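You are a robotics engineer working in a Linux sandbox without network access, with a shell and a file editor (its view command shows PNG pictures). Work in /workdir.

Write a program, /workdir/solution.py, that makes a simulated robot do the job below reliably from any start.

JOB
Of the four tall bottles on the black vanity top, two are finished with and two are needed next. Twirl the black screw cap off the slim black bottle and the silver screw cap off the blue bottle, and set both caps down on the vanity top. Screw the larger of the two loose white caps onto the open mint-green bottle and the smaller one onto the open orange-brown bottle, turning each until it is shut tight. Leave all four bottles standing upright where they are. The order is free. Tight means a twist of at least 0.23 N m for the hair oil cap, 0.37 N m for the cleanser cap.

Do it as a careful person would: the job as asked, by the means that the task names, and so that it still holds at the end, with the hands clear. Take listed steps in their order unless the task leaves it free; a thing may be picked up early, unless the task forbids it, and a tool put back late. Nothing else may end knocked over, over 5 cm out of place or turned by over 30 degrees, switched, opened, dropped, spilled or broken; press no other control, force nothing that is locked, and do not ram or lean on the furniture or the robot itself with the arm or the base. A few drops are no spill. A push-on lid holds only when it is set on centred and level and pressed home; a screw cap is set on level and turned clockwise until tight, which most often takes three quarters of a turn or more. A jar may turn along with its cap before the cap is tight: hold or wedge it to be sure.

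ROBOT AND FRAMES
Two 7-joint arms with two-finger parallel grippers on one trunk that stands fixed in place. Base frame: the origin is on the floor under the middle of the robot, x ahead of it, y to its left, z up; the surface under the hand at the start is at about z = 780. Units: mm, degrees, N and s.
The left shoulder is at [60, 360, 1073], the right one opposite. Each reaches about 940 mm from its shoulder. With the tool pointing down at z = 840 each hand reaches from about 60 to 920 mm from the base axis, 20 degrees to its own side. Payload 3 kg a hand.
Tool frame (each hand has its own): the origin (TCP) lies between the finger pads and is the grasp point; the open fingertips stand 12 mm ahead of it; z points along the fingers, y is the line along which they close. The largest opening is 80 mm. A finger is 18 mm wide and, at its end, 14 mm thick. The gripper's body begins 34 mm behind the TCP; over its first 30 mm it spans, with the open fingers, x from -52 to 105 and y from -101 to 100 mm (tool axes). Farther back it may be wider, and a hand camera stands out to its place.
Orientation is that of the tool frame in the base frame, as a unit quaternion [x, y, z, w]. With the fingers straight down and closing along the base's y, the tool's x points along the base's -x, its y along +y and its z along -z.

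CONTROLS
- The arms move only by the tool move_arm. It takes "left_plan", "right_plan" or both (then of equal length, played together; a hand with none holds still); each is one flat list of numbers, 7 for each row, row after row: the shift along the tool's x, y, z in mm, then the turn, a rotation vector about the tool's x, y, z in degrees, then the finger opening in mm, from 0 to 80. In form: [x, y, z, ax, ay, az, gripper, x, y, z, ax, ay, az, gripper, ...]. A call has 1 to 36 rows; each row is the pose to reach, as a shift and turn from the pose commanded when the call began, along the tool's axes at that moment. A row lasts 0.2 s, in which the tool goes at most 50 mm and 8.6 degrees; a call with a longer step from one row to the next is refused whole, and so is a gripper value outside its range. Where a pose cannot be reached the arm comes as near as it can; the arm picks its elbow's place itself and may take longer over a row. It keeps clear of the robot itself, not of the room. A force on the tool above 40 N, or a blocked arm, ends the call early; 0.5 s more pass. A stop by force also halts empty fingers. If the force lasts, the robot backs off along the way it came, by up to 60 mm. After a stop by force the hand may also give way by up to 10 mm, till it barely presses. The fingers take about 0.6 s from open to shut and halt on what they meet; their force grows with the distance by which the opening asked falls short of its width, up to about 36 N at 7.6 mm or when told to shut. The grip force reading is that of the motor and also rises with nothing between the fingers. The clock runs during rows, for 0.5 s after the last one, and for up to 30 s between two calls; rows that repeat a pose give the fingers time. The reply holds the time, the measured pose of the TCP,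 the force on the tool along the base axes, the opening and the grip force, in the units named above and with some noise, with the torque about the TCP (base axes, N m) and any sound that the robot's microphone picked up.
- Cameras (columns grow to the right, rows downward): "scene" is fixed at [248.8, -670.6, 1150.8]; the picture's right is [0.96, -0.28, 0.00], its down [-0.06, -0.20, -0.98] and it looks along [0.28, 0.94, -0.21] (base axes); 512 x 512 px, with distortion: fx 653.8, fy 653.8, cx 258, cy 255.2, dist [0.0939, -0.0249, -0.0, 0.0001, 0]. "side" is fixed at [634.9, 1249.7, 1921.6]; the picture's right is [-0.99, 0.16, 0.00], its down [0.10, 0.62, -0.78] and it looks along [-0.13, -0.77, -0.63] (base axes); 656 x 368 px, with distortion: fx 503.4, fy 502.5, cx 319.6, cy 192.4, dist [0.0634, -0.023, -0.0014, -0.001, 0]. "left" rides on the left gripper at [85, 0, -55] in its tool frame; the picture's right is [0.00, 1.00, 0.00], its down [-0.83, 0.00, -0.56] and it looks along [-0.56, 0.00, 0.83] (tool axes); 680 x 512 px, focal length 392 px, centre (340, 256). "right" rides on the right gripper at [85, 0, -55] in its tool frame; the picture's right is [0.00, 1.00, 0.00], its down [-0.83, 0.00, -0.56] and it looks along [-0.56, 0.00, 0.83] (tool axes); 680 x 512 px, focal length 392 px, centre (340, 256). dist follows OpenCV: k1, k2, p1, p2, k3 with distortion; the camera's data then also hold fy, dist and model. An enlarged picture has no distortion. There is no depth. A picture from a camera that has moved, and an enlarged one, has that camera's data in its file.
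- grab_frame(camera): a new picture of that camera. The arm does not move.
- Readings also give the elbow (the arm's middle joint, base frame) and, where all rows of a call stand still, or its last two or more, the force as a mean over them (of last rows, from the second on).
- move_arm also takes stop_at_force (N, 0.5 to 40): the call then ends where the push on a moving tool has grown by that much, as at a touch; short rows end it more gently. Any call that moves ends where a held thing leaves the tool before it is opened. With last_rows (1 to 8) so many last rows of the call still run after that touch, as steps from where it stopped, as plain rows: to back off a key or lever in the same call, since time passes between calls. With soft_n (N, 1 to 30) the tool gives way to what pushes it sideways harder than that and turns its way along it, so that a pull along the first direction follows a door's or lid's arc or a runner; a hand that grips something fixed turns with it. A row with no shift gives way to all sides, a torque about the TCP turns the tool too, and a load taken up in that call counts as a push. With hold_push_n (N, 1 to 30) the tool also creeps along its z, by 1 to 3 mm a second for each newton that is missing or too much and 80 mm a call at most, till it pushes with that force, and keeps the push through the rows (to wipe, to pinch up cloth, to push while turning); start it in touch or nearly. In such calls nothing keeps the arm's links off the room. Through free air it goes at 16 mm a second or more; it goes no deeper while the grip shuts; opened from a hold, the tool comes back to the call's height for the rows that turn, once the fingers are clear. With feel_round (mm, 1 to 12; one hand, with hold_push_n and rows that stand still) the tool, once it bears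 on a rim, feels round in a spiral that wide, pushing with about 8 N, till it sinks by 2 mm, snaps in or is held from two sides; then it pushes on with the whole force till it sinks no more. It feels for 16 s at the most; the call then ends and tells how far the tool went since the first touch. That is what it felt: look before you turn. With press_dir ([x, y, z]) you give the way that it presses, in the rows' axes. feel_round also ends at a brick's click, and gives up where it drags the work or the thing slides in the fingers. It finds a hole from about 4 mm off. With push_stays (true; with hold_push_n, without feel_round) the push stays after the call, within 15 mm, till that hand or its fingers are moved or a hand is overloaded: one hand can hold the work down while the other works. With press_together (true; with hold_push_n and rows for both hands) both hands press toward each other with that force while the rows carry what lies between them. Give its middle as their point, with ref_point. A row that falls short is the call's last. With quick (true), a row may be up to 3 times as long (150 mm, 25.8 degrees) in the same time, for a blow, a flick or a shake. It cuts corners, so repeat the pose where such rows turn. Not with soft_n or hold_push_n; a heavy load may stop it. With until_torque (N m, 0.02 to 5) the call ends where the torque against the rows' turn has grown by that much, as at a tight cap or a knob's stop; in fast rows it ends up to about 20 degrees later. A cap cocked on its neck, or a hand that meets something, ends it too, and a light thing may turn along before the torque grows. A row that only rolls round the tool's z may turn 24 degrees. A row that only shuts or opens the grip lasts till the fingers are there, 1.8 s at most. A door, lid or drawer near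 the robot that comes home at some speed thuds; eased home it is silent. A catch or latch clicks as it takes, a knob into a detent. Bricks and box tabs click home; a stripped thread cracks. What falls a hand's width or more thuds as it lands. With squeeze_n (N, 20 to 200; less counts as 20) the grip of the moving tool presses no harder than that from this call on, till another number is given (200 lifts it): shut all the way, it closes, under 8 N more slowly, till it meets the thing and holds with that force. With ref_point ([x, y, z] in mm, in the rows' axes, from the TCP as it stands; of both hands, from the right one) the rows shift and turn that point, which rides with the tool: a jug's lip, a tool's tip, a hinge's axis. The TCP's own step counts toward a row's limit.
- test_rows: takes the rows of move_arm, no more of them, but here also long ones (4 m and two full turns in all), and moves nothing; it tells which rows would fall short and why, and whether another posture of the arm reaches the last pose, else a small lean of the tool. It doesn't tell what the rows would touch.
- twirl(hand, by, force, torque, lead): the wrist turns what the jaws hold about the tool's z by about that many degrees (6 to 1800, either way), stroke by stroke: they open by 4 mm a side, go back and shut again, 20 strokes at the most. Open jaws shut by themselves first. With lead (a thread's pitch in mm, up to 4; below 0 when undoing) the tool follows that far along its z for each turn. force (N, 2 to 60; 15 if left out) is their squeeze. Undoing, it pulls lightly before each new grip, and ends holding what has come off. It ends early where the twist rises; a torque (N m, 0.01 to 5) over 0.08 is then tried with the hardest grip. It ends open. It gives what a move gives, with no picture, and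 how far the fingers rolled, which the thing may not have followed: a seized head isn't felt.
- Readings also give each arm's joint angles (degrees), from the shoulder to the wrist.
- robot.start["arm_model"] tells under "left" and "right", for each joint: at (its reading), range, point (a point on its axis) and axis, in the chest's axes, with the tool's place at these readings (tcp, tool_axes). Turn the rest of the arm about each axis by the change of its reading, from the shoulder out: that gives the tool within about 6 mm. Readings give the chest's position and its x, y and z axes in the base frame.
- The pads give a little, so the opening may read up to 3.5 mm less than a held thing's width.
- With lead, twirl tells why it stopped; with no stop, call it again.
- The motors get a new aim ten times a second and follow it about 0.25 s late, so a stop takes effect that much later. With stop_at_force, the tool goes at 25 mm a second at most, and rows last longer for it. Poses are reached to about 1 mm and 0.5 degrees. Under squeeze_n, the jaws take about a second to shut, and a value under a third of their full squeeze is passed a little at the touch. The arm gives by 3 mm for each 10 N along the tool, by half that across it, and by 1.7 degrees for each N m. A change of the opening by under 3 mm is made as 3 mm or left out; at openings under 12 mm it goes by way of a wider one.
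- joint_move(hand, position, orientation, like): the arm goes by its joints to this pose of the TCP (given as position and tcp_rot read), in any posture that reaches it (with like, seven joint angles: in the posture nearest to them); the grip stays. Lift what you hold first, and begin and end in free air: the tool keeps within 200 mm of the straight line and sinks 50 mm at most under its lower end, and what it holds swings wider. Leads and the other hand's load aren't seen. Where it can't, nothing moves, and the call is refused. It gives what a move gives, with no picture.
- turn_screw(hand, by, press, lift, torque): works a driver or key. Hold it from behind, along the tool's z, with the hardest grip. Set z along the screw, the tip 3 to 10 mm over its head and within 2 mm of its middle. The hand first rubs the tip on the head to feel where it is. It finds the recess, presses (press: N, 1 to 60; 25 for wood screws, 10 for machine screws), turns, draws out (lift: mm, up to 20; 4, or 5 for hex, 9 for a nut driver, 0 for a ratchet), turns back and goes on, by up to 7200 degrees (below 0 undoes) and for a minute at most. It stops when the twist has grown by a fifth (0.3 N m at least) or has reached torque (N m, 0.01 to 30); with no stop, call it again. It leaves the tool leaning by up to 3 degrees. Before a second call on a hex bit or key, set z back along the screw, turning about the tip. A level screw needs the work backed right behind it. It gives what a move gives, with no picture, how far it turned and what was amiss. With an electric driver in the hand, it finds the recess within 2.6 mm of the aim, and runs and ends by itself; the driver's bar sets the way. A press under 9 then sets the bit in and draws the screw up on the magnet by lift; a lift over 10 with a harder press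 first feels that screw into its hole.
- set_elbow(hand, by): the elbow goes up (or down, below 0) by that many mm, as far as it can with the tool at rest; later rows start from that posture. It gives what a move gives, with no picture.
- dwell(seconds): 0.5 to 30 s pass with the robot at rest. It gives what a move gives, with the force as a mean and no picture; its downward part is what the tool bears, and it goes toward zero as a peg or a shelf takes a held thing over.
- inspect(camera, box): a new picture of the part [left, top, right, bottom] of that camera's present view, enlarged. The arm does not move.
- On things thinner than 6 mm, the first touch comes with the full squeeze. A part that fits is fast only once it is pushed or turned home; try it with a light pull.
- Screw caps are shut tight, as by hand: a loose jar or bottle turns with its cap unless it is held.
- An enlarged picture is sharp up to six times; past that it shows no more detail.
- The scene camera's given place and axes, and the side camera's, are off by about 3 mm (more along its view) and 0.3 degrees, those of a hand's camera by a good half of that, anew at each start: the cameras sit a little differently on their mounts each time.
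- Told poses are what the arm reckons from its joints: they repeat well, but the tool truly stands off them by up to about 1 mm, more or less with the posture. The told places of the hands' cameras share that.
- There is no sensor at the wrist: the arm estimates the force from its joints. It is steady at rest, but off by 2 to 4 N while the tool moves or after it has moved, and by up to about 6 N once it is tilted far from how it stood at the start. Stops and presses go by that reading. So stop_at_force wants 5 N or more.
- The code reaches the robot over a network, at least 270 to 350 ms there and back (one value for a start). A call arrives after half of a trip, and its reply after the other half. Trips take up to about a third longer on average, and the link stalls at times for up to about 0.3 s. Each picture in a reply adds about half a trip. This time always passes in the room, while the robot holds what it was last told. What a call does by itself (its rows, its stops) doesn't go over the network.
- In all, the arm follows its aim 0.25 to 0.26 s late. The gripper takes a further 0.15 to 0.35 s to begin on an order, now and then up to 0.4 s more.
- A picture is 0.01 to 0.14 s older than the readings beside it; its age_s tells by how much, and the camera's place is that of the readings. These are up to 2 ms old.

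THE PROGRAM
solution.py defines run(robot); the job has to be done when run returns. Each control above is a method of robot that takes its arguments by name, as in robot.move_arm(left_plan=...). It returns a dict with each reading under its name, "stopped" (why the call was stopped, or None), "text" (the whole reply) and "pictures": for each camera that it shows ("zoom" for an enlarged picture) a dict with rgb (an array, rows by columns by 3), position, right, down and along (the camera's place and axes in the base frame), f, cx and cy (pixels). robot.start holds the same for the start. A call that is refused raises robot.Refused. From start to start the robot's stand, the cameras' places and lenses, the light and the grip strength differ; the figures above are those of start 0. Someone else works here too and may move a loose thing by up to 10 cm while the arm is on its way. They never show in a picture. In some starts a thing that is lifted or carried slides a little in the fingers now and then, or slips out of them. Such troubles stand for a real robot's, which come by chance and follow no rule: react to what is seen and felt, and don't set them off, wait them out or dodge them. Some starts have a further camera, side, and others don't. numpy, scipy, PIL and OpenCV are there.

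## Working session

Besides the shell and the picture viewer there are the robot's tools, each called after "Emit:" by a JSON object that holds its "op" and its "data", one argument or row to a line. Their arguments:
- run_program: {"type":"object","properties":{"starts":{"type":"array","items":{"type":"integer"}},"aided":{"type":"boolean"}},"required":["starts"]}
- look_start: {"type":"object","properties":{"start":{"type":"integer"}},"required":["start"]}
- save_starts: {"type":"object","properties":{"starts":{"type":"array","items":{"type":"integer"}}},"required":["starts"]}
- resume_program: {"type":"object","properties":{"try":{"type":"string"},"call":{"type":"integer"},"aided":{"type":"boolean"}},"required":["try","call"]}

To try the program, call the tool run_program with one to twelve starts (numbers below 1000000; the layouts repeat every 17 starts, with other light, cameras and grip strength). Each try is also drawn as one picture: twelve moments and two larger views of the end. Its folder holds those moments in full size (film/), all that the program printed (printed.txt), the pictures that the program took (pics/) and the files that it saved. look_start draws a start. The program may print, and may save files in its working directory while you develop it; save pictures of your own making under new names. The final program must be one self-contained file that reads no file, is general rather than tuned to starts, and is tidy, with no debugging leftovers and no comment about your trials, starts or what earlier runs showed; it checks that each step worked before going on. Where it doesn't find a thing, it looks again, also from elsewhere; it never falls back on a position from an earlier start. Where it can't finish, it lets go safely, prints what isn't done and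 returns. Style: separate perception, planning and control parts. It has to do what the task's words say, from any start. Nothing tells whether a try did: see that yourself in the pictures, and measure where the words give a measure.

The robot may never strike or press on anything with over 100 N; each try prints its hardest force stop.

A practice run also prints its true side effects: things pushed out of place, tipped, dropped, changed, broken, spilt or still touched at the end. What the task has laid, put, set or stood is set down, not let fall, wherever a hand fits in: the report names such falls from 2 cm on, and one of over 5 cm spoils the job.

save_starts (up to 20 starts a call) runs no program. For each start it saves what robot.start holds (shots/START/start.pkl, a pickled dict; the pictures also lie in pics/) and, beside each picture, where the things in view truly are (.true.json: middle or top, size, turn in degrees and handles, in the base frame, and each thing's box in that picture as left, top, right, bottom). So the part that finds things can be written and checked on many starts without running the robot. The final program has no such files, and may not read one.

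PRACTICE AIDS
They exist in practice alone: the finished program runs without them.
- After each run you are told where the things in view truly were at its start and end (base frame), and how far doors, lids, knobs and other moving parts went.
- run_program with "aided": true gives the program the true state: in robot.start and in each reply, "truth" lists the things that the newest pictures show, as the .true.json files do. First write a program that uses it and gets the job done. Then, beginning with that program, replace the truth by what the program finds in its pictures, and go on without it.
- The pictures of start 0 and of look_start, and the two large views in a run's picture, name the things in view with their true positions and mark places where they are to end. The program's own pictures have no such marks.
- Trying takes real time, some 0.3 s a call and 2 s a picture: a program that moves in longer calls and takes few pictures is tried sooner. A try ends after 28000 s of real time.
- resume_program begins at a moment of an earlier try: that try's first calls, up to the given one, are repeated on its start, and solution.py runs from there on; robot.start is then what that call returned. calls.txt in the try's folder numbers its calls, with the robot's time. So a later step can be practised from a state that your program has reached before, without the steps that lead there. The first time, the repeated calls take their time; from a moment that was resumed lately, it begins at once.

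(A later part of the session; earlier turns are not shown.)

Emit:
{"op": "run_program", "data": {
  "starts": [0,4,7,8,9,10],
  "aided": true
}}

```text
start 0: the program ran to its end; ended at 503 s after 226 calls; force stops 0; side effects: none; picture: runs/019_start0/film.png
truly, at the start (base frame, mm): styling gel bottle middle [556.0, 278.0, 861.0], turned -85.0 degrees; toner bottle middle [569.0, 148.0, 851.0], turned -85.0 degrees; cleanser bottle middle [581.0, 19.0, 863.0], turned -85.0 degrees; hair oil bottle middle [594.0, -111.0, 856.0], turned -85.0 degrees; styling gel cap middle [556.0, 278.0, 932.0], turned -85.0 degrees; toner cap middle [569.0, 148.0, 914.0], turned -85.0 degrees; hair oil cap middle [504.0, -120.0, 793.0], turned -85.0 degrees; cleanser cap middle [492.0, 9.0, 799.0], turned -85.0 degrees; potted succulent middle [805.0, -276.0, 880.0], turned -85.0 degrees; glass plate middle [612.0, 82.0, 782.0], turned -83.0 degrees; cherry lip oil cap middle [834.0, -129.0, 848.0], turned -85.0 degrees; coral lip oil cap middle [849.0, -110.0, 861.0], turned -85.0 degrees; lemon lip oil cap middle [839.0, -169.0, 847.0], turned -85.0 degrees; buffing brush middle [754.0, 501.0, 1224.0], turned -85.0 degrees; powder brush middle [782.0, 472.0, 1232.0], turned -84.0 degrees; cherry lip oil bottle middle [834.0, -129.0, 825.0], turned -85.0 degrees
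truly, at the end (base frame, mm): styling gel bottle middle [556.0, 277.0, 861.0], turned -84.0 degrees; toner bottle middle [569.0, 148.0, 851.0], turned -84.0 degrees; cleanser bottle middle [581.0, 19.0, 863.0], turned -85.0 degrees; hair oil bottle middle [594.0, -110.0, 856.0], turned -85.0 degrees; hair oil cap middle [594.0, -110.0, 924.0], turned 150.0 degrees; buffing brush middle [754.0, 501.0, 1224.0], turned -85.0 degrees; dahlia hair clip middle [762.0, -524.0, 1074.0], turned -128.0 degrees; powder brush middle [782.0, 472.0, 1232.0], turned -84.0 degrees; lily hair clip middle [743.0, -554.0, 1193.0], turned -128.0 degrees; liner brush middle [751.0, 538.0, 1223.0], turned -85.0 degrees; brush holder middle [791.0, 507.0, 1183.0], turned -85.0 degrees; claw clip jaw middle [721.0, -586.0, 1139.0], turned to -0.0 degrees (shut 0.0, open 38.0); trinket box lid middle [792.0, 493.0, 1029.0], turned to -0.0 degrees (shut 0.0, open 95.0); claw clip middle [712.0, -591.0, 1120.0], turned -128.0 degrees; styling gel cap middle [467.0, 269.0, 797.0], turned -119.0 degrees; brow pencil cap middle [779.0, 534.0, 1063.0], turned -84.0 degrees
truly, parts that move: trinket box lid turns from 0 (shut) to 95 (open) degrees: -0 at the start, -0 to -0 on the way, -0 at the end; wide vanity drawer slides from 0 (shut) to 281 (open) mm: 24 at the start, 24 to 24 on the way, 24 at the end; claw clip jaw turns from 0 (shut) to 38 (open) degrees: -0 at the start, -0 to -0 on the way, -0 at the end; claw clip jaw turns from 0 (shut) to 38 (open) degrees: -0 at the start, -0 to -0 on the way, -0 at the end; claw clip jaw turns from 0 (shut) to 38 (open) degrees: -0 at the start, -0 to -0 on the way, -0 at the end; mirror power key slides from 0 (shut) to 2 (open) mm: -0 at the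 start, -0 to -0 on the way, -0 at the end; mirror dimmer key slides from 0 (shut) to 2 (open) mm: -0 at the start, -0 to -0 on the way, -0 at the end; mirror colour key slides from 0 (shut) to 2 (open) mm: -0 at the start, -0 to -0 on the way, -0 at the end
The large white cap bore a twist of 0.56 N m.
The small white cap bore a twist of 0.40 N m.
Done: two bottles uncapped, two shut tight.

start 4: the program ran to its end; ended at 546 s after 228 calls; force stops 0; side effects: none; picture: runs/019_start4/film.png
truly, at the start (base frame, mm): styling gel bottle middle [587.0, 209.0, 861.0], turned -85.0 degrees; toner bottle middle [598.0, 79.0, 851.0], turned -85.0 degrees; cleanser bottle middle [610.0, -50.0, 863.0], turned -85.0 degrees; hair oil bottle middle [621.0, -180.0, 856.0], turned -85.0 degrees; styling gel cap middle [587.0, 209.0, 932.0], turned -85.0 degrees; toner cap middle [598.0, 79.0, 914.0], turned -85.0 degrees; serum cap middle [791.0, 398.0, 906.0], turned -85.0 degrees; trinket box middle [824.0, 423.0, 996.0], turned -85.0 degrees; cuticle oil cap middle [826.0, 299.0, 864.0], turned -85.0 degrees; hair oil cap middle [532.0, -188.0, 793.0], turned -85.0 degrees; potted succulent middle [832.0, -346.0, 880.0], turned -85.0 degrees; cuticle oil bottle middle [826.0, 299.0, 834.0], turned -85.0 degrees; wedge perfume bottle middle [831.0, 258.0, 822.0], turned -85.0 degrees; serum bottle middle [791.0, 398.0, 857.0], turned -85.0 degrees; glass plate middle [641.0, 13.0, 782.0], turned -83.0 degrees; night cream cap middle [791.0, 448.0, 891.0], turned -85.0 degrees
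truly, at the end (base frame, mm): styling gel bottle middle [587.0, 209.0, 861.0], turned -85.0 degrees; toner bottle middle [597.0, 79.0, 851.0], turned -85.0 degrees; cleanser bottle middle [610.0, -51.0, 863.0], turned -85.0 degrees; hair oil bottle middle [621.0, -180.0, 856.0], turned -85.0 degrees; hair oil cap middle [621.0, -180.0, 924.0], turned 144.0 degrees; cleanser cap middle [610.0, -51.0, 937.0], turned -58.0 degrees; trinket box middle [824.0, 423.0, 996.0], turned -85.0 degrees; styling gel cap middle [498.0, 201.0, 797.0], turned -117.0 degrees; serum cap middle [791.0, 398.0, 906.0], turned -85.0 degrees; dahlia hair clip middle [487.0, -491.0, 796.0], turned -128.0 degrees; pencil tub middle [816.0, 518.0, 1007.0], turned -85.0 degrees; lily hair clip middle [837.0, -537.0, 1095.0], turned -128.0 degrees; dahlia hair clip middle [786.0, -594.0, 1074.0], turned -128.0 degrees; rose hair clip middle [863.0, -496.0, 1163.0], turned -128.0 degrees; night cream cap middle [791.0, 448.0, 891.0], turned -85.0 degrees; cosmetics rack middle [817.0, 531.0, 1025.0], turned -85.0 degrees
truly, parts that move: mirror power key slides from 0 (shut) to 2 (open) mm: -0 at the start, -0 to -0 on the way, -0 at the end; mirror dimmer key slides from 0 (shut) to 2 (open) mm: -0 at the start, -0 to -0 on the way, -0 at the end; mirror colour key slides from 0 (shut) to 2 (open) mm: -0 at the start, -0 to -0 on the way, -0 at the end; wide vanity drawer slides from 0 (shut) to 281 (open) mm: 24 at the start, 24 to 24 on the way, 24 at the end; contour palette lid turns from 0 (shut) to 130 (open) degrees: -0 at the start, -0 to -0 on the way, -0 at the end; end vanity drawer slides from 0 (shut) to 281 (open) mm: 0 at the start, 0 to 0 on the way, 0 at the end; blush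 palette lid turns from 0 (shut) to 130 (open) degrees: -0 at the start, -0 to -0 on the way, -0 at the end; lash case lid turns from 0 (shut) to 100 (open) degrees: -0 at the start, -0 to -0 on the way, -0 at the end
The large white cap bore a twist of 0.60 N m.
The small white cap bore a twist of 0.40 N m.
Done: two bottles uncapped, two shut tight.

start 7: the program ran to its end; ended at 507 s after 219 calls; force stops 0; side effects: none; picture: runs/019_start7/film.png
truly, at the start (base frame, mm): styling gel bottle middle [624.0, 184.0, 861.0], turned -86.0 degrees; toner bottle middle [633.0, 55.0, 851.0], turned -86.0 degrees; cleanser bottle middle [641.0, -75.0, 863.0], turned -86.0 degrees; hair oil bottle middle [650.0, -205.0, 856.0], turned -86.0 degrees; styling gel cap middle [624.0, 184.0, 932.0], turned -86.0 degrees; hair oil cap middle [560.0, -212.0, 793.0], turned -86.0 degrees; toner cap middle [633.0, 55.0, 914.0], turned -86.0 degrees; cleanser cap middle [552.0, -82.0, 799.0], turned -86.0 degrees; dahlia hair clip middle [508.0, -513.0, 796.0], turned -129.0 degrees; potted succulent middle [857.0, -376.0, 880.0], turned -86.0 degrees; end vanity drawer middle [629.0, -231.0, 682.0], slid to 0.0 (shut 0.0, open 281.0); buffing brush middle [829.0, 402.0, 1224.0], turned -86.0 degrees; liner brush middle [827.0, 439.0, 1223.0], turned -86.0 degrees; glass plate middle [674.0, -13.0, 782.0], turned -84.0 degrees; setting spray cap middle [527.0, -688.0, 909.0], turned -129.0 degrees; hair brush middle [565.0, -626.0, 799.0], turned -129.0 degrees
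truly, at the end (base frame, mm): styling gel bottle middle [625.0, 184.0, 861.0], turned -87.0 degrees; toner bottle middle [633.0, 55.0, 851.0], turned -85.0 degrees; cleanser bottle middle [642.0, -74.0, 863.0], turned -86.0 degrees; hair oil bottle middle [650.0, -204.0, 856.0], turned -86.0 degrees; hair oil cap middle [650.0, -204.0, 924.0], turned 158.0 degrees; cleanser cap middle [642.0, -74.0, 937.0], turned 175.0 degrees; buffing brush middle [829.0, 402.0, 1224.0], turned -86.0 degrees; liner brush middle [827.0, 439.0, 1223.0], turned -86.0 degrees; brush holder middle [865.0, 407.0, 1183.0], turned -86.0 degrees; styling gel cap middle [537.0, 179.0, 797.0], turned -117.0 degrees; black perfume bottle middle [813.0, 568.0, 1177.0], turned -86.0 degrees; dahlia hair clip middle [508.0, -513.0, 796.0], turned -129.0 degrees; serum cap middle [833.0, 369.0, 906.0], turned -86.0 degrees; eye pencil cap middle [828.0, 550.0, 1073.0], turned -86.0 degrees; black perfume cap middle [813.0, 568.0, 1221.0], turned -86.0 degrees; pencil tub middle [860.0, 489.0, 1007.0], turned -86.0 degrees
truly, parts that move: end vanity drawer slides from 0 (shut) to 281 (open) mm: 0 at the start, 0 to 0 on the way, 0 at the end; claw clip jaw turns from 0 (shut) to 38 (open) degrees: -0 at the start, -0 to -0 on the way, -0 at the end; mirror dimmer key slides from 0 (shut) to 2 (open) mm: -0 at the start, -0 to -0 on the way, -0 at the end; mirror power key slides from 0 (shut) to 2 (open) mm: -0 at the start, -0 to -0 on the way, -0 at the end; mirror colour key slides from 0 (shut) to 2 (open) mm: -0 at the start, -0 to -0 on the way, -0 at the end; wide vanity drawer slides from 0 (shut) to 281 (open) mm: 24 at the start, 24 to 24 on the way, 24 at the end; contour palette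 lid turns from 0 (shut) to 130 (open) degrees: -0 at the start, -0 to -0 on the way, -0 at the end; blush palette lid turns from 0 (shut) to 130 (open) degrees: -0 at the start, -0 to -0 on the way, -0 at the end
The large white cap bore a twist of 0.58 N m.
The small white cap bore a twist of 0.48 N m.
Done: two bottles uncapped, two shut tight.

start 8: the program ran to its end; ended at 885 s after 336 calls; force stops 0; side effects: none; picture: runs/019_start8/film.png
truly, at the start (base frame, mm): styling gel bottle middle [637.0, 189.0, 861.0], turned -91.0 degrees; toner bottle middle [635.0, 59.0, 851.0], turned -91.0 degrees; cleanser bottle middle [633.0, -71.0, 863.0], turned -91.0 degrees; hair oil bottle middle [630.0, -201.0, 856.0], turned -91.0 degrees; styling gel cap middle [637.0, 189.0, 932.0], turned -91.0 degrees; toner cap middle [635.0, 59.0, 914.0], turned -91.0 degrees; hair oil cap middle [540.0, -200.0, 793.0], turned -91.0 degrees; buffing brush middle [859.0, 388.0, 1224.0], turned -91.0 degrees; liner brush middle [860.0, 426.0, 1223.0], turned -91.0 degrees; brush holder middle [896.0, 390.0, 1183.0], turned -91.0 degrees; cleanser cap middle [543.0, -70.0, 799.0], turned -91.0 degrees; potted succulent middle [822.0, -389.0, 880.0], turned -91.0 degrees; eyeshadow brush middle [884.0, 428.0, 1238.0], turned -91.0 degrees; dahlia hair clip middle [464.0, -496.0, 796.0], turned -134.0 degrees; trinket box lid middle [896.0, 376.0, 1029.0], turned to -0.0 degrees (shut 0.0, open 95.0); brow pencil cap middle [887.0, 419.0, 1063.0], turned -91.0 degrees
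truly, at the end (base frame, mm): styling gel bottle middle [636.0, 189.0, 861.0], turned -91.0 degrees; toner bottle middle [635.0, 59.0, 851.0], turned -90.0 degrees; cleanser bottle middle [634.0, -71.0, 863.0], turned -94.0 degrees; hair oil bottle middle [619.0, -201.0, 856.0], turned -92.0 degrees; hair oil cap middle [619.0, -201.0, 924.0], turned 150.0 degrees; cleanser cap middle [634.0, -71.0, 937.0], turned 144.0 degrees; styling gel cap middle [552.0, 190.0, 797.0], turned -130.0 degrees; buffing brush middle [859.0, 388.0, 1224.0], turned -91.0 degrees; liner brush middle [860.0, 426.0, 1223.0], turned -91.0 degrees; dahlia hair clip middle [464.0, -496.0, 796.0], turned -134.0 degrees; brow pencil cap middle [887.0, 419.0, 1063.0], turned -91.0 degrees; brush holder middle [896.0, 390.0, 1183.0], turned -91.0 degrees; powder brush middle [883.0, 357.0, 1232.0], turned -91.0 degrees; trinket box lid middle [896.0, 376.0, 1029.0], turned to -0.0 degrees (shut 0.0, open 95.0); potted succulent middle [822.0, -389.0, 880.0], turned -91.0 degrees; trinket box middle [896.0, 376.0, 996.0], turned -91.0 degrees
truly, parts that move: trinket box lid turns from 0 (shut) to 95 (open) degrees: -0 at the start, -0 to -0 on the way, -0 at the end; mirror dimmer key slides from 0 (shut) to 2 (open) mm: -0 at the start, -0 to -0 on the way, -0 at the end; mirror power key slides from 0 (shut) to 2 (open) mm: -0 at the start, -0 to -0 on the way, -0 at the end; mirror colour key slides from 0 (shut) to 2 (open) mm: -0 at the start, -0 to -0 on the way, -0 at the end; wide vanity drawer slides from 0 (shut) to 281 (open) mm: 24 at the start, 24 to 24 on the way, 24 at the end; contour palette lid turns from 0 (shut) to 130 (open) degrees: -0 at the start, -0 to -0 on the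 way, -0 at the end; end vanity drawer slides from 0 (shut) to 281 (open) mm: 0 at the start, 0 to 0 on the way, 0 at the end; blush palette lid turns from 0 (shut) to 130 (open) degrees: -0 at the start, -0 to -0 on the way, -0 at the end
The large white cap bore a twist of 0.45 N m.
Looking again: the right arm did not reach its pose.
MOVED 184 hair oil bottle [630.0, -201.0, 856.0] [619.0, -202.0, 856.0] 0
The small white cap bore a twist of 0.33 N m.
Done: two bottles uncapped, two shut tight.

start 9: the program ran to its end; ended at 524 s after 226 calls; force stops 0; side effects: none; picture: runs/019_start9/film.png
truly, at the start (base frame, mm): styling gel bottle middle [552.0, 285.0, 861.0], turned -85.0 degrees; toner bottle middle [564.0, 155.0, 851.0], turned -85.0 degrees; cleanser bottle middle [576.0, 26.0, 863.0], turned -85.0 degrees; hair oil bottle middle [588.0, -103.0, 856.0], turned -85.0 degrees; styling gel cap middle [552.0, 285.0, 932.0], turned -85.0 degrees; buffing brush middle [751.0, 507.0, 1224.0], turned -85.0 degrees; liner brush middle [748.0, 545.0, 1223.0], turned -85.0 degrees; brush holder middle [787.0, 513.0, 1183.0], turned -85.0 degrees; brow pencil cap middle [776.0, 541.0, 1063.0], turned -85.0 degrees; trinket box lid middle [789.0, 500.0, 1029.0], turned to -0.0 degrees (shut 0.0, open 95.0); powder brush middle [778.0, 478.0, 1232.0], turned -85.0 degrees; lip gloss cap middle [793.0, 550.0, 1069.0], turned -85.0 degrees; blush brush middle [801.0, 501.0, 1228.0], turned -85.0 degrees; trinket box middle [789.0, 500.0, 996.0], turned -85.0 degrees; brow brush middle [796.0, 550.0, 1224.0], turned -85.0 degrees; serum cap middle [756.0, 475.0, 906.0], turned -85.0 degrees
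truly, at the end (base frame, mm): styling gel bottle middle [553.0, 284.0, 861.0], turned -83.0 degrees; toner bottle middle [564.0, 156.0, 851.0], turned -85.0 degrees; cleanser bottle middle [576.0, 26.0, 863.0], turned -85.0 degrees; hair oil bottle middle [588.0, -103.0, 856.0], turned -84.0 degrees; hair oil cap middle [588.0, -103.0, 924.0], turned 162.0 degrees; lily hair clip middle [805.0, -460.0, 1095.0], turned -128.0 degrees; buffing brush middle [751.0, 507.0, 1224.0], turned -85.0 degrees; mini claw clip middle [791.0, -484.0, 1177.0], turned -128.0 degrees; rose hair clip middle [831.0, -419.0, 1163.0], turned -128.0 degrees; powder brush middle [778.0, 478.0, 1232.0], turned -85.0 degrees; liner brush middle [748.0, 545.0, 1223.0], turned -85.0 degrees; brush holder middle [787.0, 513.0, 1183.0], turned -85.0 degrees; lily hair clip middle [827.0, -435.0, 1042.0], turned -128.0 degrees; styling gel cap middle [466.0, 276.0, 797.0], turned -113.0 degrees; trinket box lid middle [789.0, 500.0, 1029.0], turned to -0.0 degrees (shut 0.0, open 95.0); mini claw clip middle [838.0, -425.0, 1088.0], turned -128.0 degrees
truly, parts that move: trinket box lid turns from 0 (shut) to 95 (open) degrees: -0 at the start, -0 to -0 on the way, -0 at the end; claw clip jaw turns from 0 (shut) to 38 (open) degrees: -0 at the start, -0 to -0 on the way, -0 at the end; mirror power key slides from 0 (shut) to 2 (open) mm: -0 at the start, -0 to -0 on the way, -0 at the end; mirror dimmer key slides from 0 (shut) to 2 (open) mm: -0 at the start, -0 to -0 on the way, -0 at the end; mirror colour key slides from 0 (shut) to 2 (open) mm: -0 at the start, -0 to -0 on the way, -0 at the end; end vanity drawer slides from 0 (shut) to 281 (open) mm: 0 at the start, 0 to 0 on the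 way, 0 at the end; contour palette lid turns from 0 (shut) to 130 (open) degrees: -0 at the start, -0 to -0 on the way, -0 at the end; wide vanity drawer slides from 0 (shut) to 281 (open) mm: 24 at the start, 24 to 24 on the way, 24 at the end
The large white cap bore a twist of 0.52 N m.
The small white cap bore a twist of 0.33 N m.
Done: two bottles uncapped, two shut tight.

start 10: the program ran to its end; ended at 508 s after 233 calls; force stops 0; side effects: none; picture: runs/019_start10/film.png
truly, at the start (base frame, mm): styling gel bottle middle [639.0, 125.0, 861.0], turned -92.0 degrees; toner bottle middle [635.0, -5.0, 851.0], turned -92.0 degrees; cleanser bottle middle [632.0, -135.0, 863.0], turned -92.0 degrees; hair oil bottle middle [629.0, -265.0, 856.0], turned -92.0 degrees; styling gel cap middle [639.0, 125.0, 932.0], turned -92.0 degrees; toner cap middle [635.0, -5.0, 914.0], turned -92.0 degrees; hair oil cap middle [539.0, -264.0, 793.0], turned -92.0 degrees; buffing brush middle [863.0, 322.0, 1224.0], turned -92.0 degrees; powder brush middle [886.0, 290.0, 1232.0], turned -91.0 degrees; trinket box lid middle [899.0, 310.0, 1029.0], turned to -0.0 degrees (shut 0.0, open 95.0); liner brush middle [864.0, 359.0, 1223.0], turned -91.0 degrees; brush holder middle [899.0, 324.0, 1183.0], turned -91.0 degrees; serum cap middle [863.0, 289.0, 906.0], turned -92.0 degrees; brow pencil cap middle [891.0, 352.0, 1063.0], turned -91.0 degrees; cleanser cap middle [542.0, -134.0, 799.0], turned -92.0 degrees; trinket box middle [899.0, 310.0, 996.0], turned -92.0 degrees
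truly, at the end (base frame, mm): styling gel bottle middle [639.0, 124.0, 861.0], turned -91.0 degrees; toner bottle middle [636.0, -6.0, 851.0], turned -91.0 degrees; cleanser bottle middle [632.0, -136.0, 863.0], turned -92.0 degrees; hair oil bottle middle [629.0, -266.0, 856.0], turned -91.0 degrees; hair oil cap middle [629.0, -266.0, 924.0], turned 134.0 degrees; cleanser cap middle [632.0, -136.0, 937.0], turned 151.0 degrees; buffing brush middle [863.0, 322.0, 1224.0], turned -92.0 degrees; brow pencil cap middle [891.0, 352.0, 1063.0], turned -91.0 degrees; brush holder middle [899.0, 324.0, 1183.0], turned -91.0 degrees; styling gel cap middle [551.0, 127.0, 797.0], turned -130.0 degrees; eyeshadow brush middle [888.0, 362.0, 1238.0], turned -91.0 degrees; powder brush middle [886.0, 290.0, 1232.0], turned -91.0 degrees; trinket box lid middle [899.0, 310.0, 1029.0], turned to -0.0 degrees (shut 0.0, open 95.0); lip gloss cap middle [909.0, 359.0, 1069.0], turned -91.0 degrees; trinket box middle [899.0, 310.0, 996.0], turned -92.0 degrees; blush brush middle [911.0, 310.0, 1228.0], turned -91.0 degrees
truly, parts that move: trinket box lid turns from 0 (shut) to 95 (open) degrees: -0 at the start, -0 to -0 on the way, -0 at the end; mirror dimmer key slides from 0 (shut) to 2 (open) mm: -0 at the start, -0 to -0 on the way, -0 at the end; mirror power key slides from 0 (shut) to 2 (open) mm: -0 at the start, -0 to -0 on the way, -0 at the end; mirror colour key slides from 0 (shut) to 2 (open) mm: -0 at the start, -0 to -0 on the way, -0 at the end; wide vanity drawer slides from 0 (shut) to 281 (open) mm: 24 at the start, 24 to 24 on the way, 24 at the end; contour palette lid turns from 0 (shut) to 130 (open) degrees: -0 at the start, -0 to -0 on the way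, -0 at the end; end vanity drawer slides from 0 (shut) to 281 (open) mm: 0 at the start, 0 to 0 on the way, 0 at the end; stool lid turns from 0 (shut) to 100 (open) degrees: -0 at the start, -0 to -0 on the way, -0 at the end
The large white cap bore a twist of 0.46 N m.
The small white cap bore a twist of 0.43 N m.
Done: two bottles uncapped, two shut tight.
```

```bash
cd /workdir/dev; ls; wc -l p*.py; cat build.py; cat p0_head.py p3_ctrl.py
```

```text
base.py
build.py
data.py
e1.py
e2.py
e3.py
e4.py
e5.py
ed.py
k1.py
k2.py
p0_head.py
p1_old.py
p1_perc.py
p1b_perc.py
p2_plan.py
p3_ctrl.py
p4_job.py
pD.py
prof.py
sum.sh
t1.py
t2.py
t3.py
t4.py
t5.py
t6.py
t7.py
tl.py
x1.py
x2.py
x3.py
   80 p0_head.py
  209 p1_old.py
  286 p1_perc.py
  163 p1b_perc.py
  141 p2_plan.py
  142 p3_ctrl.py
  445 p4_job.py
   34 pD.py
   14 prof.py
 1514 total
import sys,re
src=''.join(open('/workdir/dev/'+f).read() for f in ['p0_head.py','p1_perc.py','p1b_perc.py','p2_plan.py','p3_ctrl.py','p4_job.py'])
if 'final' in sys.argv: src=''.join(l for l in src.splitlines(True) if not l.rstrip().endswith('#D'))
else: src+='\n\n'+open('/workdir/dev/pD.py').read()+''.join('\n'+open('/workdir/dev/'+f).read() for f in sys.argv[1:] if f.endswith('.py'))
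compile(src,'solution.py','exec')
open('/workdir/solution.py','w').write(src); print(len(src.splitlines()),'lines')
"""Uncap two bottles on a vanity top and screw the loose white caps onto two others.

One hand holds a bottle from the front while the other works on its cap from above.
The parts are: things, perception, planning, control, and the job itself.
Units are mm, degrees, N and N m; places are in the robot's base frame.
"""
import copy
from dataclasses import dataclass

import cv2
import numpy as np
from scipy.spatial.transform import Rotation

UP = np.array([0.0, 0.0, 1.0])
HANDS = ("left", "right")


class Setback(Exception):
    """A step did not work out, so the job has to look again."""


# ------------------------------------------------------------------ things

TOP_Z = 785.0  # the glass plate that covers the vanity top
WORK_MIDDLE, WORK_HALF = (590.0, 0.0), (240.0, 460.0)  # the part of the top that both arms reach
CHAMFER = 1.0  # of the caps' tops and the bottles' shoulders
ROOM_BEHIND = 175.0  # farther behind the row of bottles stand the mirror and other things


@dataclass(frozen=True)
class Cap:
    name: str
    colour: str
    radius: float
    height: float


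@dataclass(frozen=True)
class Bottle:
    """Heights are above the foot; cap_rim is that of the cap's lower rim when it is shut."""
    name: str
    colour: str
    radius: float
    shoulder: float
    neck_radius: float
    neck_foot: float
    height: float
    cap: Cap
    cap_rim: float
    twist: float = 0.0  # the least twist that counts as tight


BLACK = Bottle("black bottle", "black", 15.5, 131, 7.8, 134, 152, Cap("black cap", "black", 12.9, 25), 135)
BLUE = Bottle("blue bottle", "blue", 18.5, 112, 10.5, 114, 132, Cap("silver cap", "silver", 17.5, 30), 114)
GREEN = Bottle("green bottle", "green", 17.7, 137, 10.0, 138, 156, Cap("large white cap", "white", 16.5, 28), 138, 0.37)
ORANGE = Bottle("orange bottle", "orange", 20.0, 126, 8.1, 130, 142, Cap("small white cap", "white", 13.3, 16.2), 131, 0.23)
TO_CLOSE = (GREEN, ORANGE)
TO_OPEN = (BLACK, BLUE)
BOTTLES = TO_OPEN + TO_CLOSE


def unit(v):
    return v / np.maximum(np.linalg.norm(v, axis=-1, keepdims=True), 1e-9)


def at_height(place, z):
    return np.array([place[0], place[1], z], float)


def heading(yaw):
    """The level unit vector (or vectors) at this angle from the base's x."""
    yaw = np.radians(yaw)
    return np.stack([np.cos(yaw), np.sin(yaw), np.zeros_like(yaw)], -1)


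def gap(a, b):
    """The level distance between two places."""
    return float(np.hypot(a[0] - b[0], a[1] - b[1]))


# ----------------------------------------------------------------- control

WRIST_MIDDLE = -45.0  # the middle of the last joint's range
TRAVEL_Z = 1005.0  # a hand pointing down, and a cap in it, pass over the bottles at this height
STAND_BY = (520.0, 320.0, 1130.0)  # the left hand's; the right one's is its mirror image
STAND_OFF = 320.0  # a waiting hand keeps this far to the side of the working one


def turn_matrix(rotation_vector):
    return Rotation.from_rotvec(rotation_vector, degrees=True).as_matrix()


def turn_vector(matrix):
    return Rotation.from_matrix(matrix).as_rotvec(degrees=True)


class Arm:
    """One arm, with its gripper and its camera."""

    def __init__(self, robot, side, readings):
        self.robot, self.side, self.readings = robot, side, readings
        self.outward = 1 if side == "left" else -1
        self.mount = np.zeros(6)
        self.width = 80.0
        self.level = False

    def reading(self, name):
        return np.array(self.readings[f"{self.side}_{name}"], float)

    @property
    def place(self):
        return self.reading("position")

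    @property
    def axes(self):
        return Rotation.from_quat(self.reading("tcp_rot")).as_matrix()

    @property
    def opening(self):
        return float(self.reading("opening"))

    def grips(self, radius):
        """Whether the shut jaws rest on a thing of this radius."""
        return self.width == 0 and -4.5 < self.opening - 2 * radius < 2

    def call(self, control, **arguments):
        reply = getattr(self.robot, control)(**arguments)
        self.readings.update({name: value for name, value in reply.items() if name.startswith(HANDS)})
        log_call(self, control, arguments, reply)  #D
        return reply

    def look(self):
        picture = self.call("grab_frame", camera=self.side)["pictures"][self.side]
        return View(picture, self.place, self.axes, self.opening, self.mount)

    def play(self, rows, **options):
        """Run rows of shift and turn at the present opening; returns why they were stopped, or None."""
        plan = [float(value) for row in rows for value in (*row, self.width)]
        return self.call("move_arm", **{f"{self.side}_plan": plan}, **options)["stopped"]

    def path(self, place, axes, step):
        """Poses on the straight way to this one; the wrist rolls the way round that its range allows."""
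        start, start_axes = self.place, self.axes
        turn = start_axes.T @ axes
        _, _, sine, cosine = Rotation.from_matrix(turn).as_quat()
        roll = np.degrees(2 * np.arctan2(sine, cosine))
        roll += 360 * np.round((self.outward * (self.reading("joint angles")[6] - WRIST_MIDDLE) - roll) / 360)
        swing = turn_vector(turn @ turn_matrix(-roll * UP))
        count = int(max(np.linalg.norm(place - start) / step, np.hypot(np.linalg.norm(swing), roll) / 7.5)) + 1
        return [(start + share * (place - start), start_axes @ turn_matrix(share * swing) @ turn_matrix(share * roll * UP))
                for share in np.arange(1, count + 1) / count]

    def move(self, place, axes=None, step=35.0, **options):
        """Go straight toward a pose; returns why the arm was stopped, or None."""
        poses = self.path(np.array(place, float), self.axes if axes is None else axes, step)
        for leg in np.array_split(np.arange(len(poses)), (len(poses) + 21) // 22):
            start, start_axes = self.place, self.axes
            rows = [(*((poses[i][0] - start) @ start_axes), *turn_vector(start_axes.T @ poses[i][1])) for i in leg]
            stopped = self.play(rows, **options)
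            if stopped:
                return stopped
        return None

    def go(self, place, axes=None, step=35.0):
        """Go straight to a pose, which has to be reached."""
        axes = self.axes if axes is None else axes
        for _ in range(2):
            stopped = self.move(place, axes, step)
            if stopped:
                raise Setback(f"the {self.side} arm was stopped: {stopped}")
            if np.linalg.norm(self.place - place) < 3 and np.linalg.norm(turn_vector(self.axes.T @ axes)) < 2.5:
                return
            if np.linalg.norm(self.reading("ft_force")) > 12:
                break
        raise Setback(f"the {self.side} arm did not reach its pose")

    def feel(self, place, force=6.0):
        """Go slowly to this place, or until something resists; tells whether something did."""
        return self.move(place, step=4.0, stop_at_force=force) is not None

    def rise(self):
        """Go straight up to the travel height, gently at first."""
        height = TRAVEL_Z + lowest_point(self.axes, 80) - FINGER_REACH
        if self.place[2] < height - 45:
            self.go(self.place + 30 * UP, step=10.0)
        if self.place[2] < height - 5:
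            self.go(at_height(self.place, height), step=25.0)

    def open(self, width):
        self.width = float(width)
        self.play([np.zeros(6)])

    def shut(self):
        self.width = 0.0
        self.play([np.zeros(6)] * 4, squeeze_n=200)

    def twirl(self, by, **options):
        reply = self.call("twirl", hand=self.side, by=by, **options)
        self.width = 0.0 if self.reading("grasp_force") > 5 else self.opening
        return reply

    def twist(self, after=0.0):
        """Roll by so many degrees, then read the torque on the tool about the upright, at rest."""
        self.play([(0, 0, 0, 0, 0, after)] * 4)
        return float(self.reading("wrist_torque")[2])

    def stand_by(self, level, clear_of=None):
        """Wait high on the arm's own side, fingers level or down, well off the other hand and the place it is bound for."""
        others = [self.readings[f"{hand}_position"] for hand in HANDS if hand != self.side]
        nearest = max(self.outward * other[1] for other in others + [clear_of] if other is not None)
        aside = np.clip(nearest + STAND_OFF - STAND_BY[1], 0, 220)
        place = (STAND_BY + aside * np.array([0.3 if level or self.level else -0.3, 1, 0])) * (1, self.outward, 1)
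        postures = {False: from_above(0), True: from_front(45 * self.outward)}
        if np.linalg.norm(self.place - place) > 20 or level != self.level:
            self.go(place, postures[self.level])
        if level != self.level:
            swung = turn_matrix(self.outward * 90 * unit(np.array([1.0, 0, -1]))) @ from_above(0)
            self.go(place, turn_matrix(self.outward * 22 * UP) @ swung)
            self.level = level
            self.go(place, postures[level])
```

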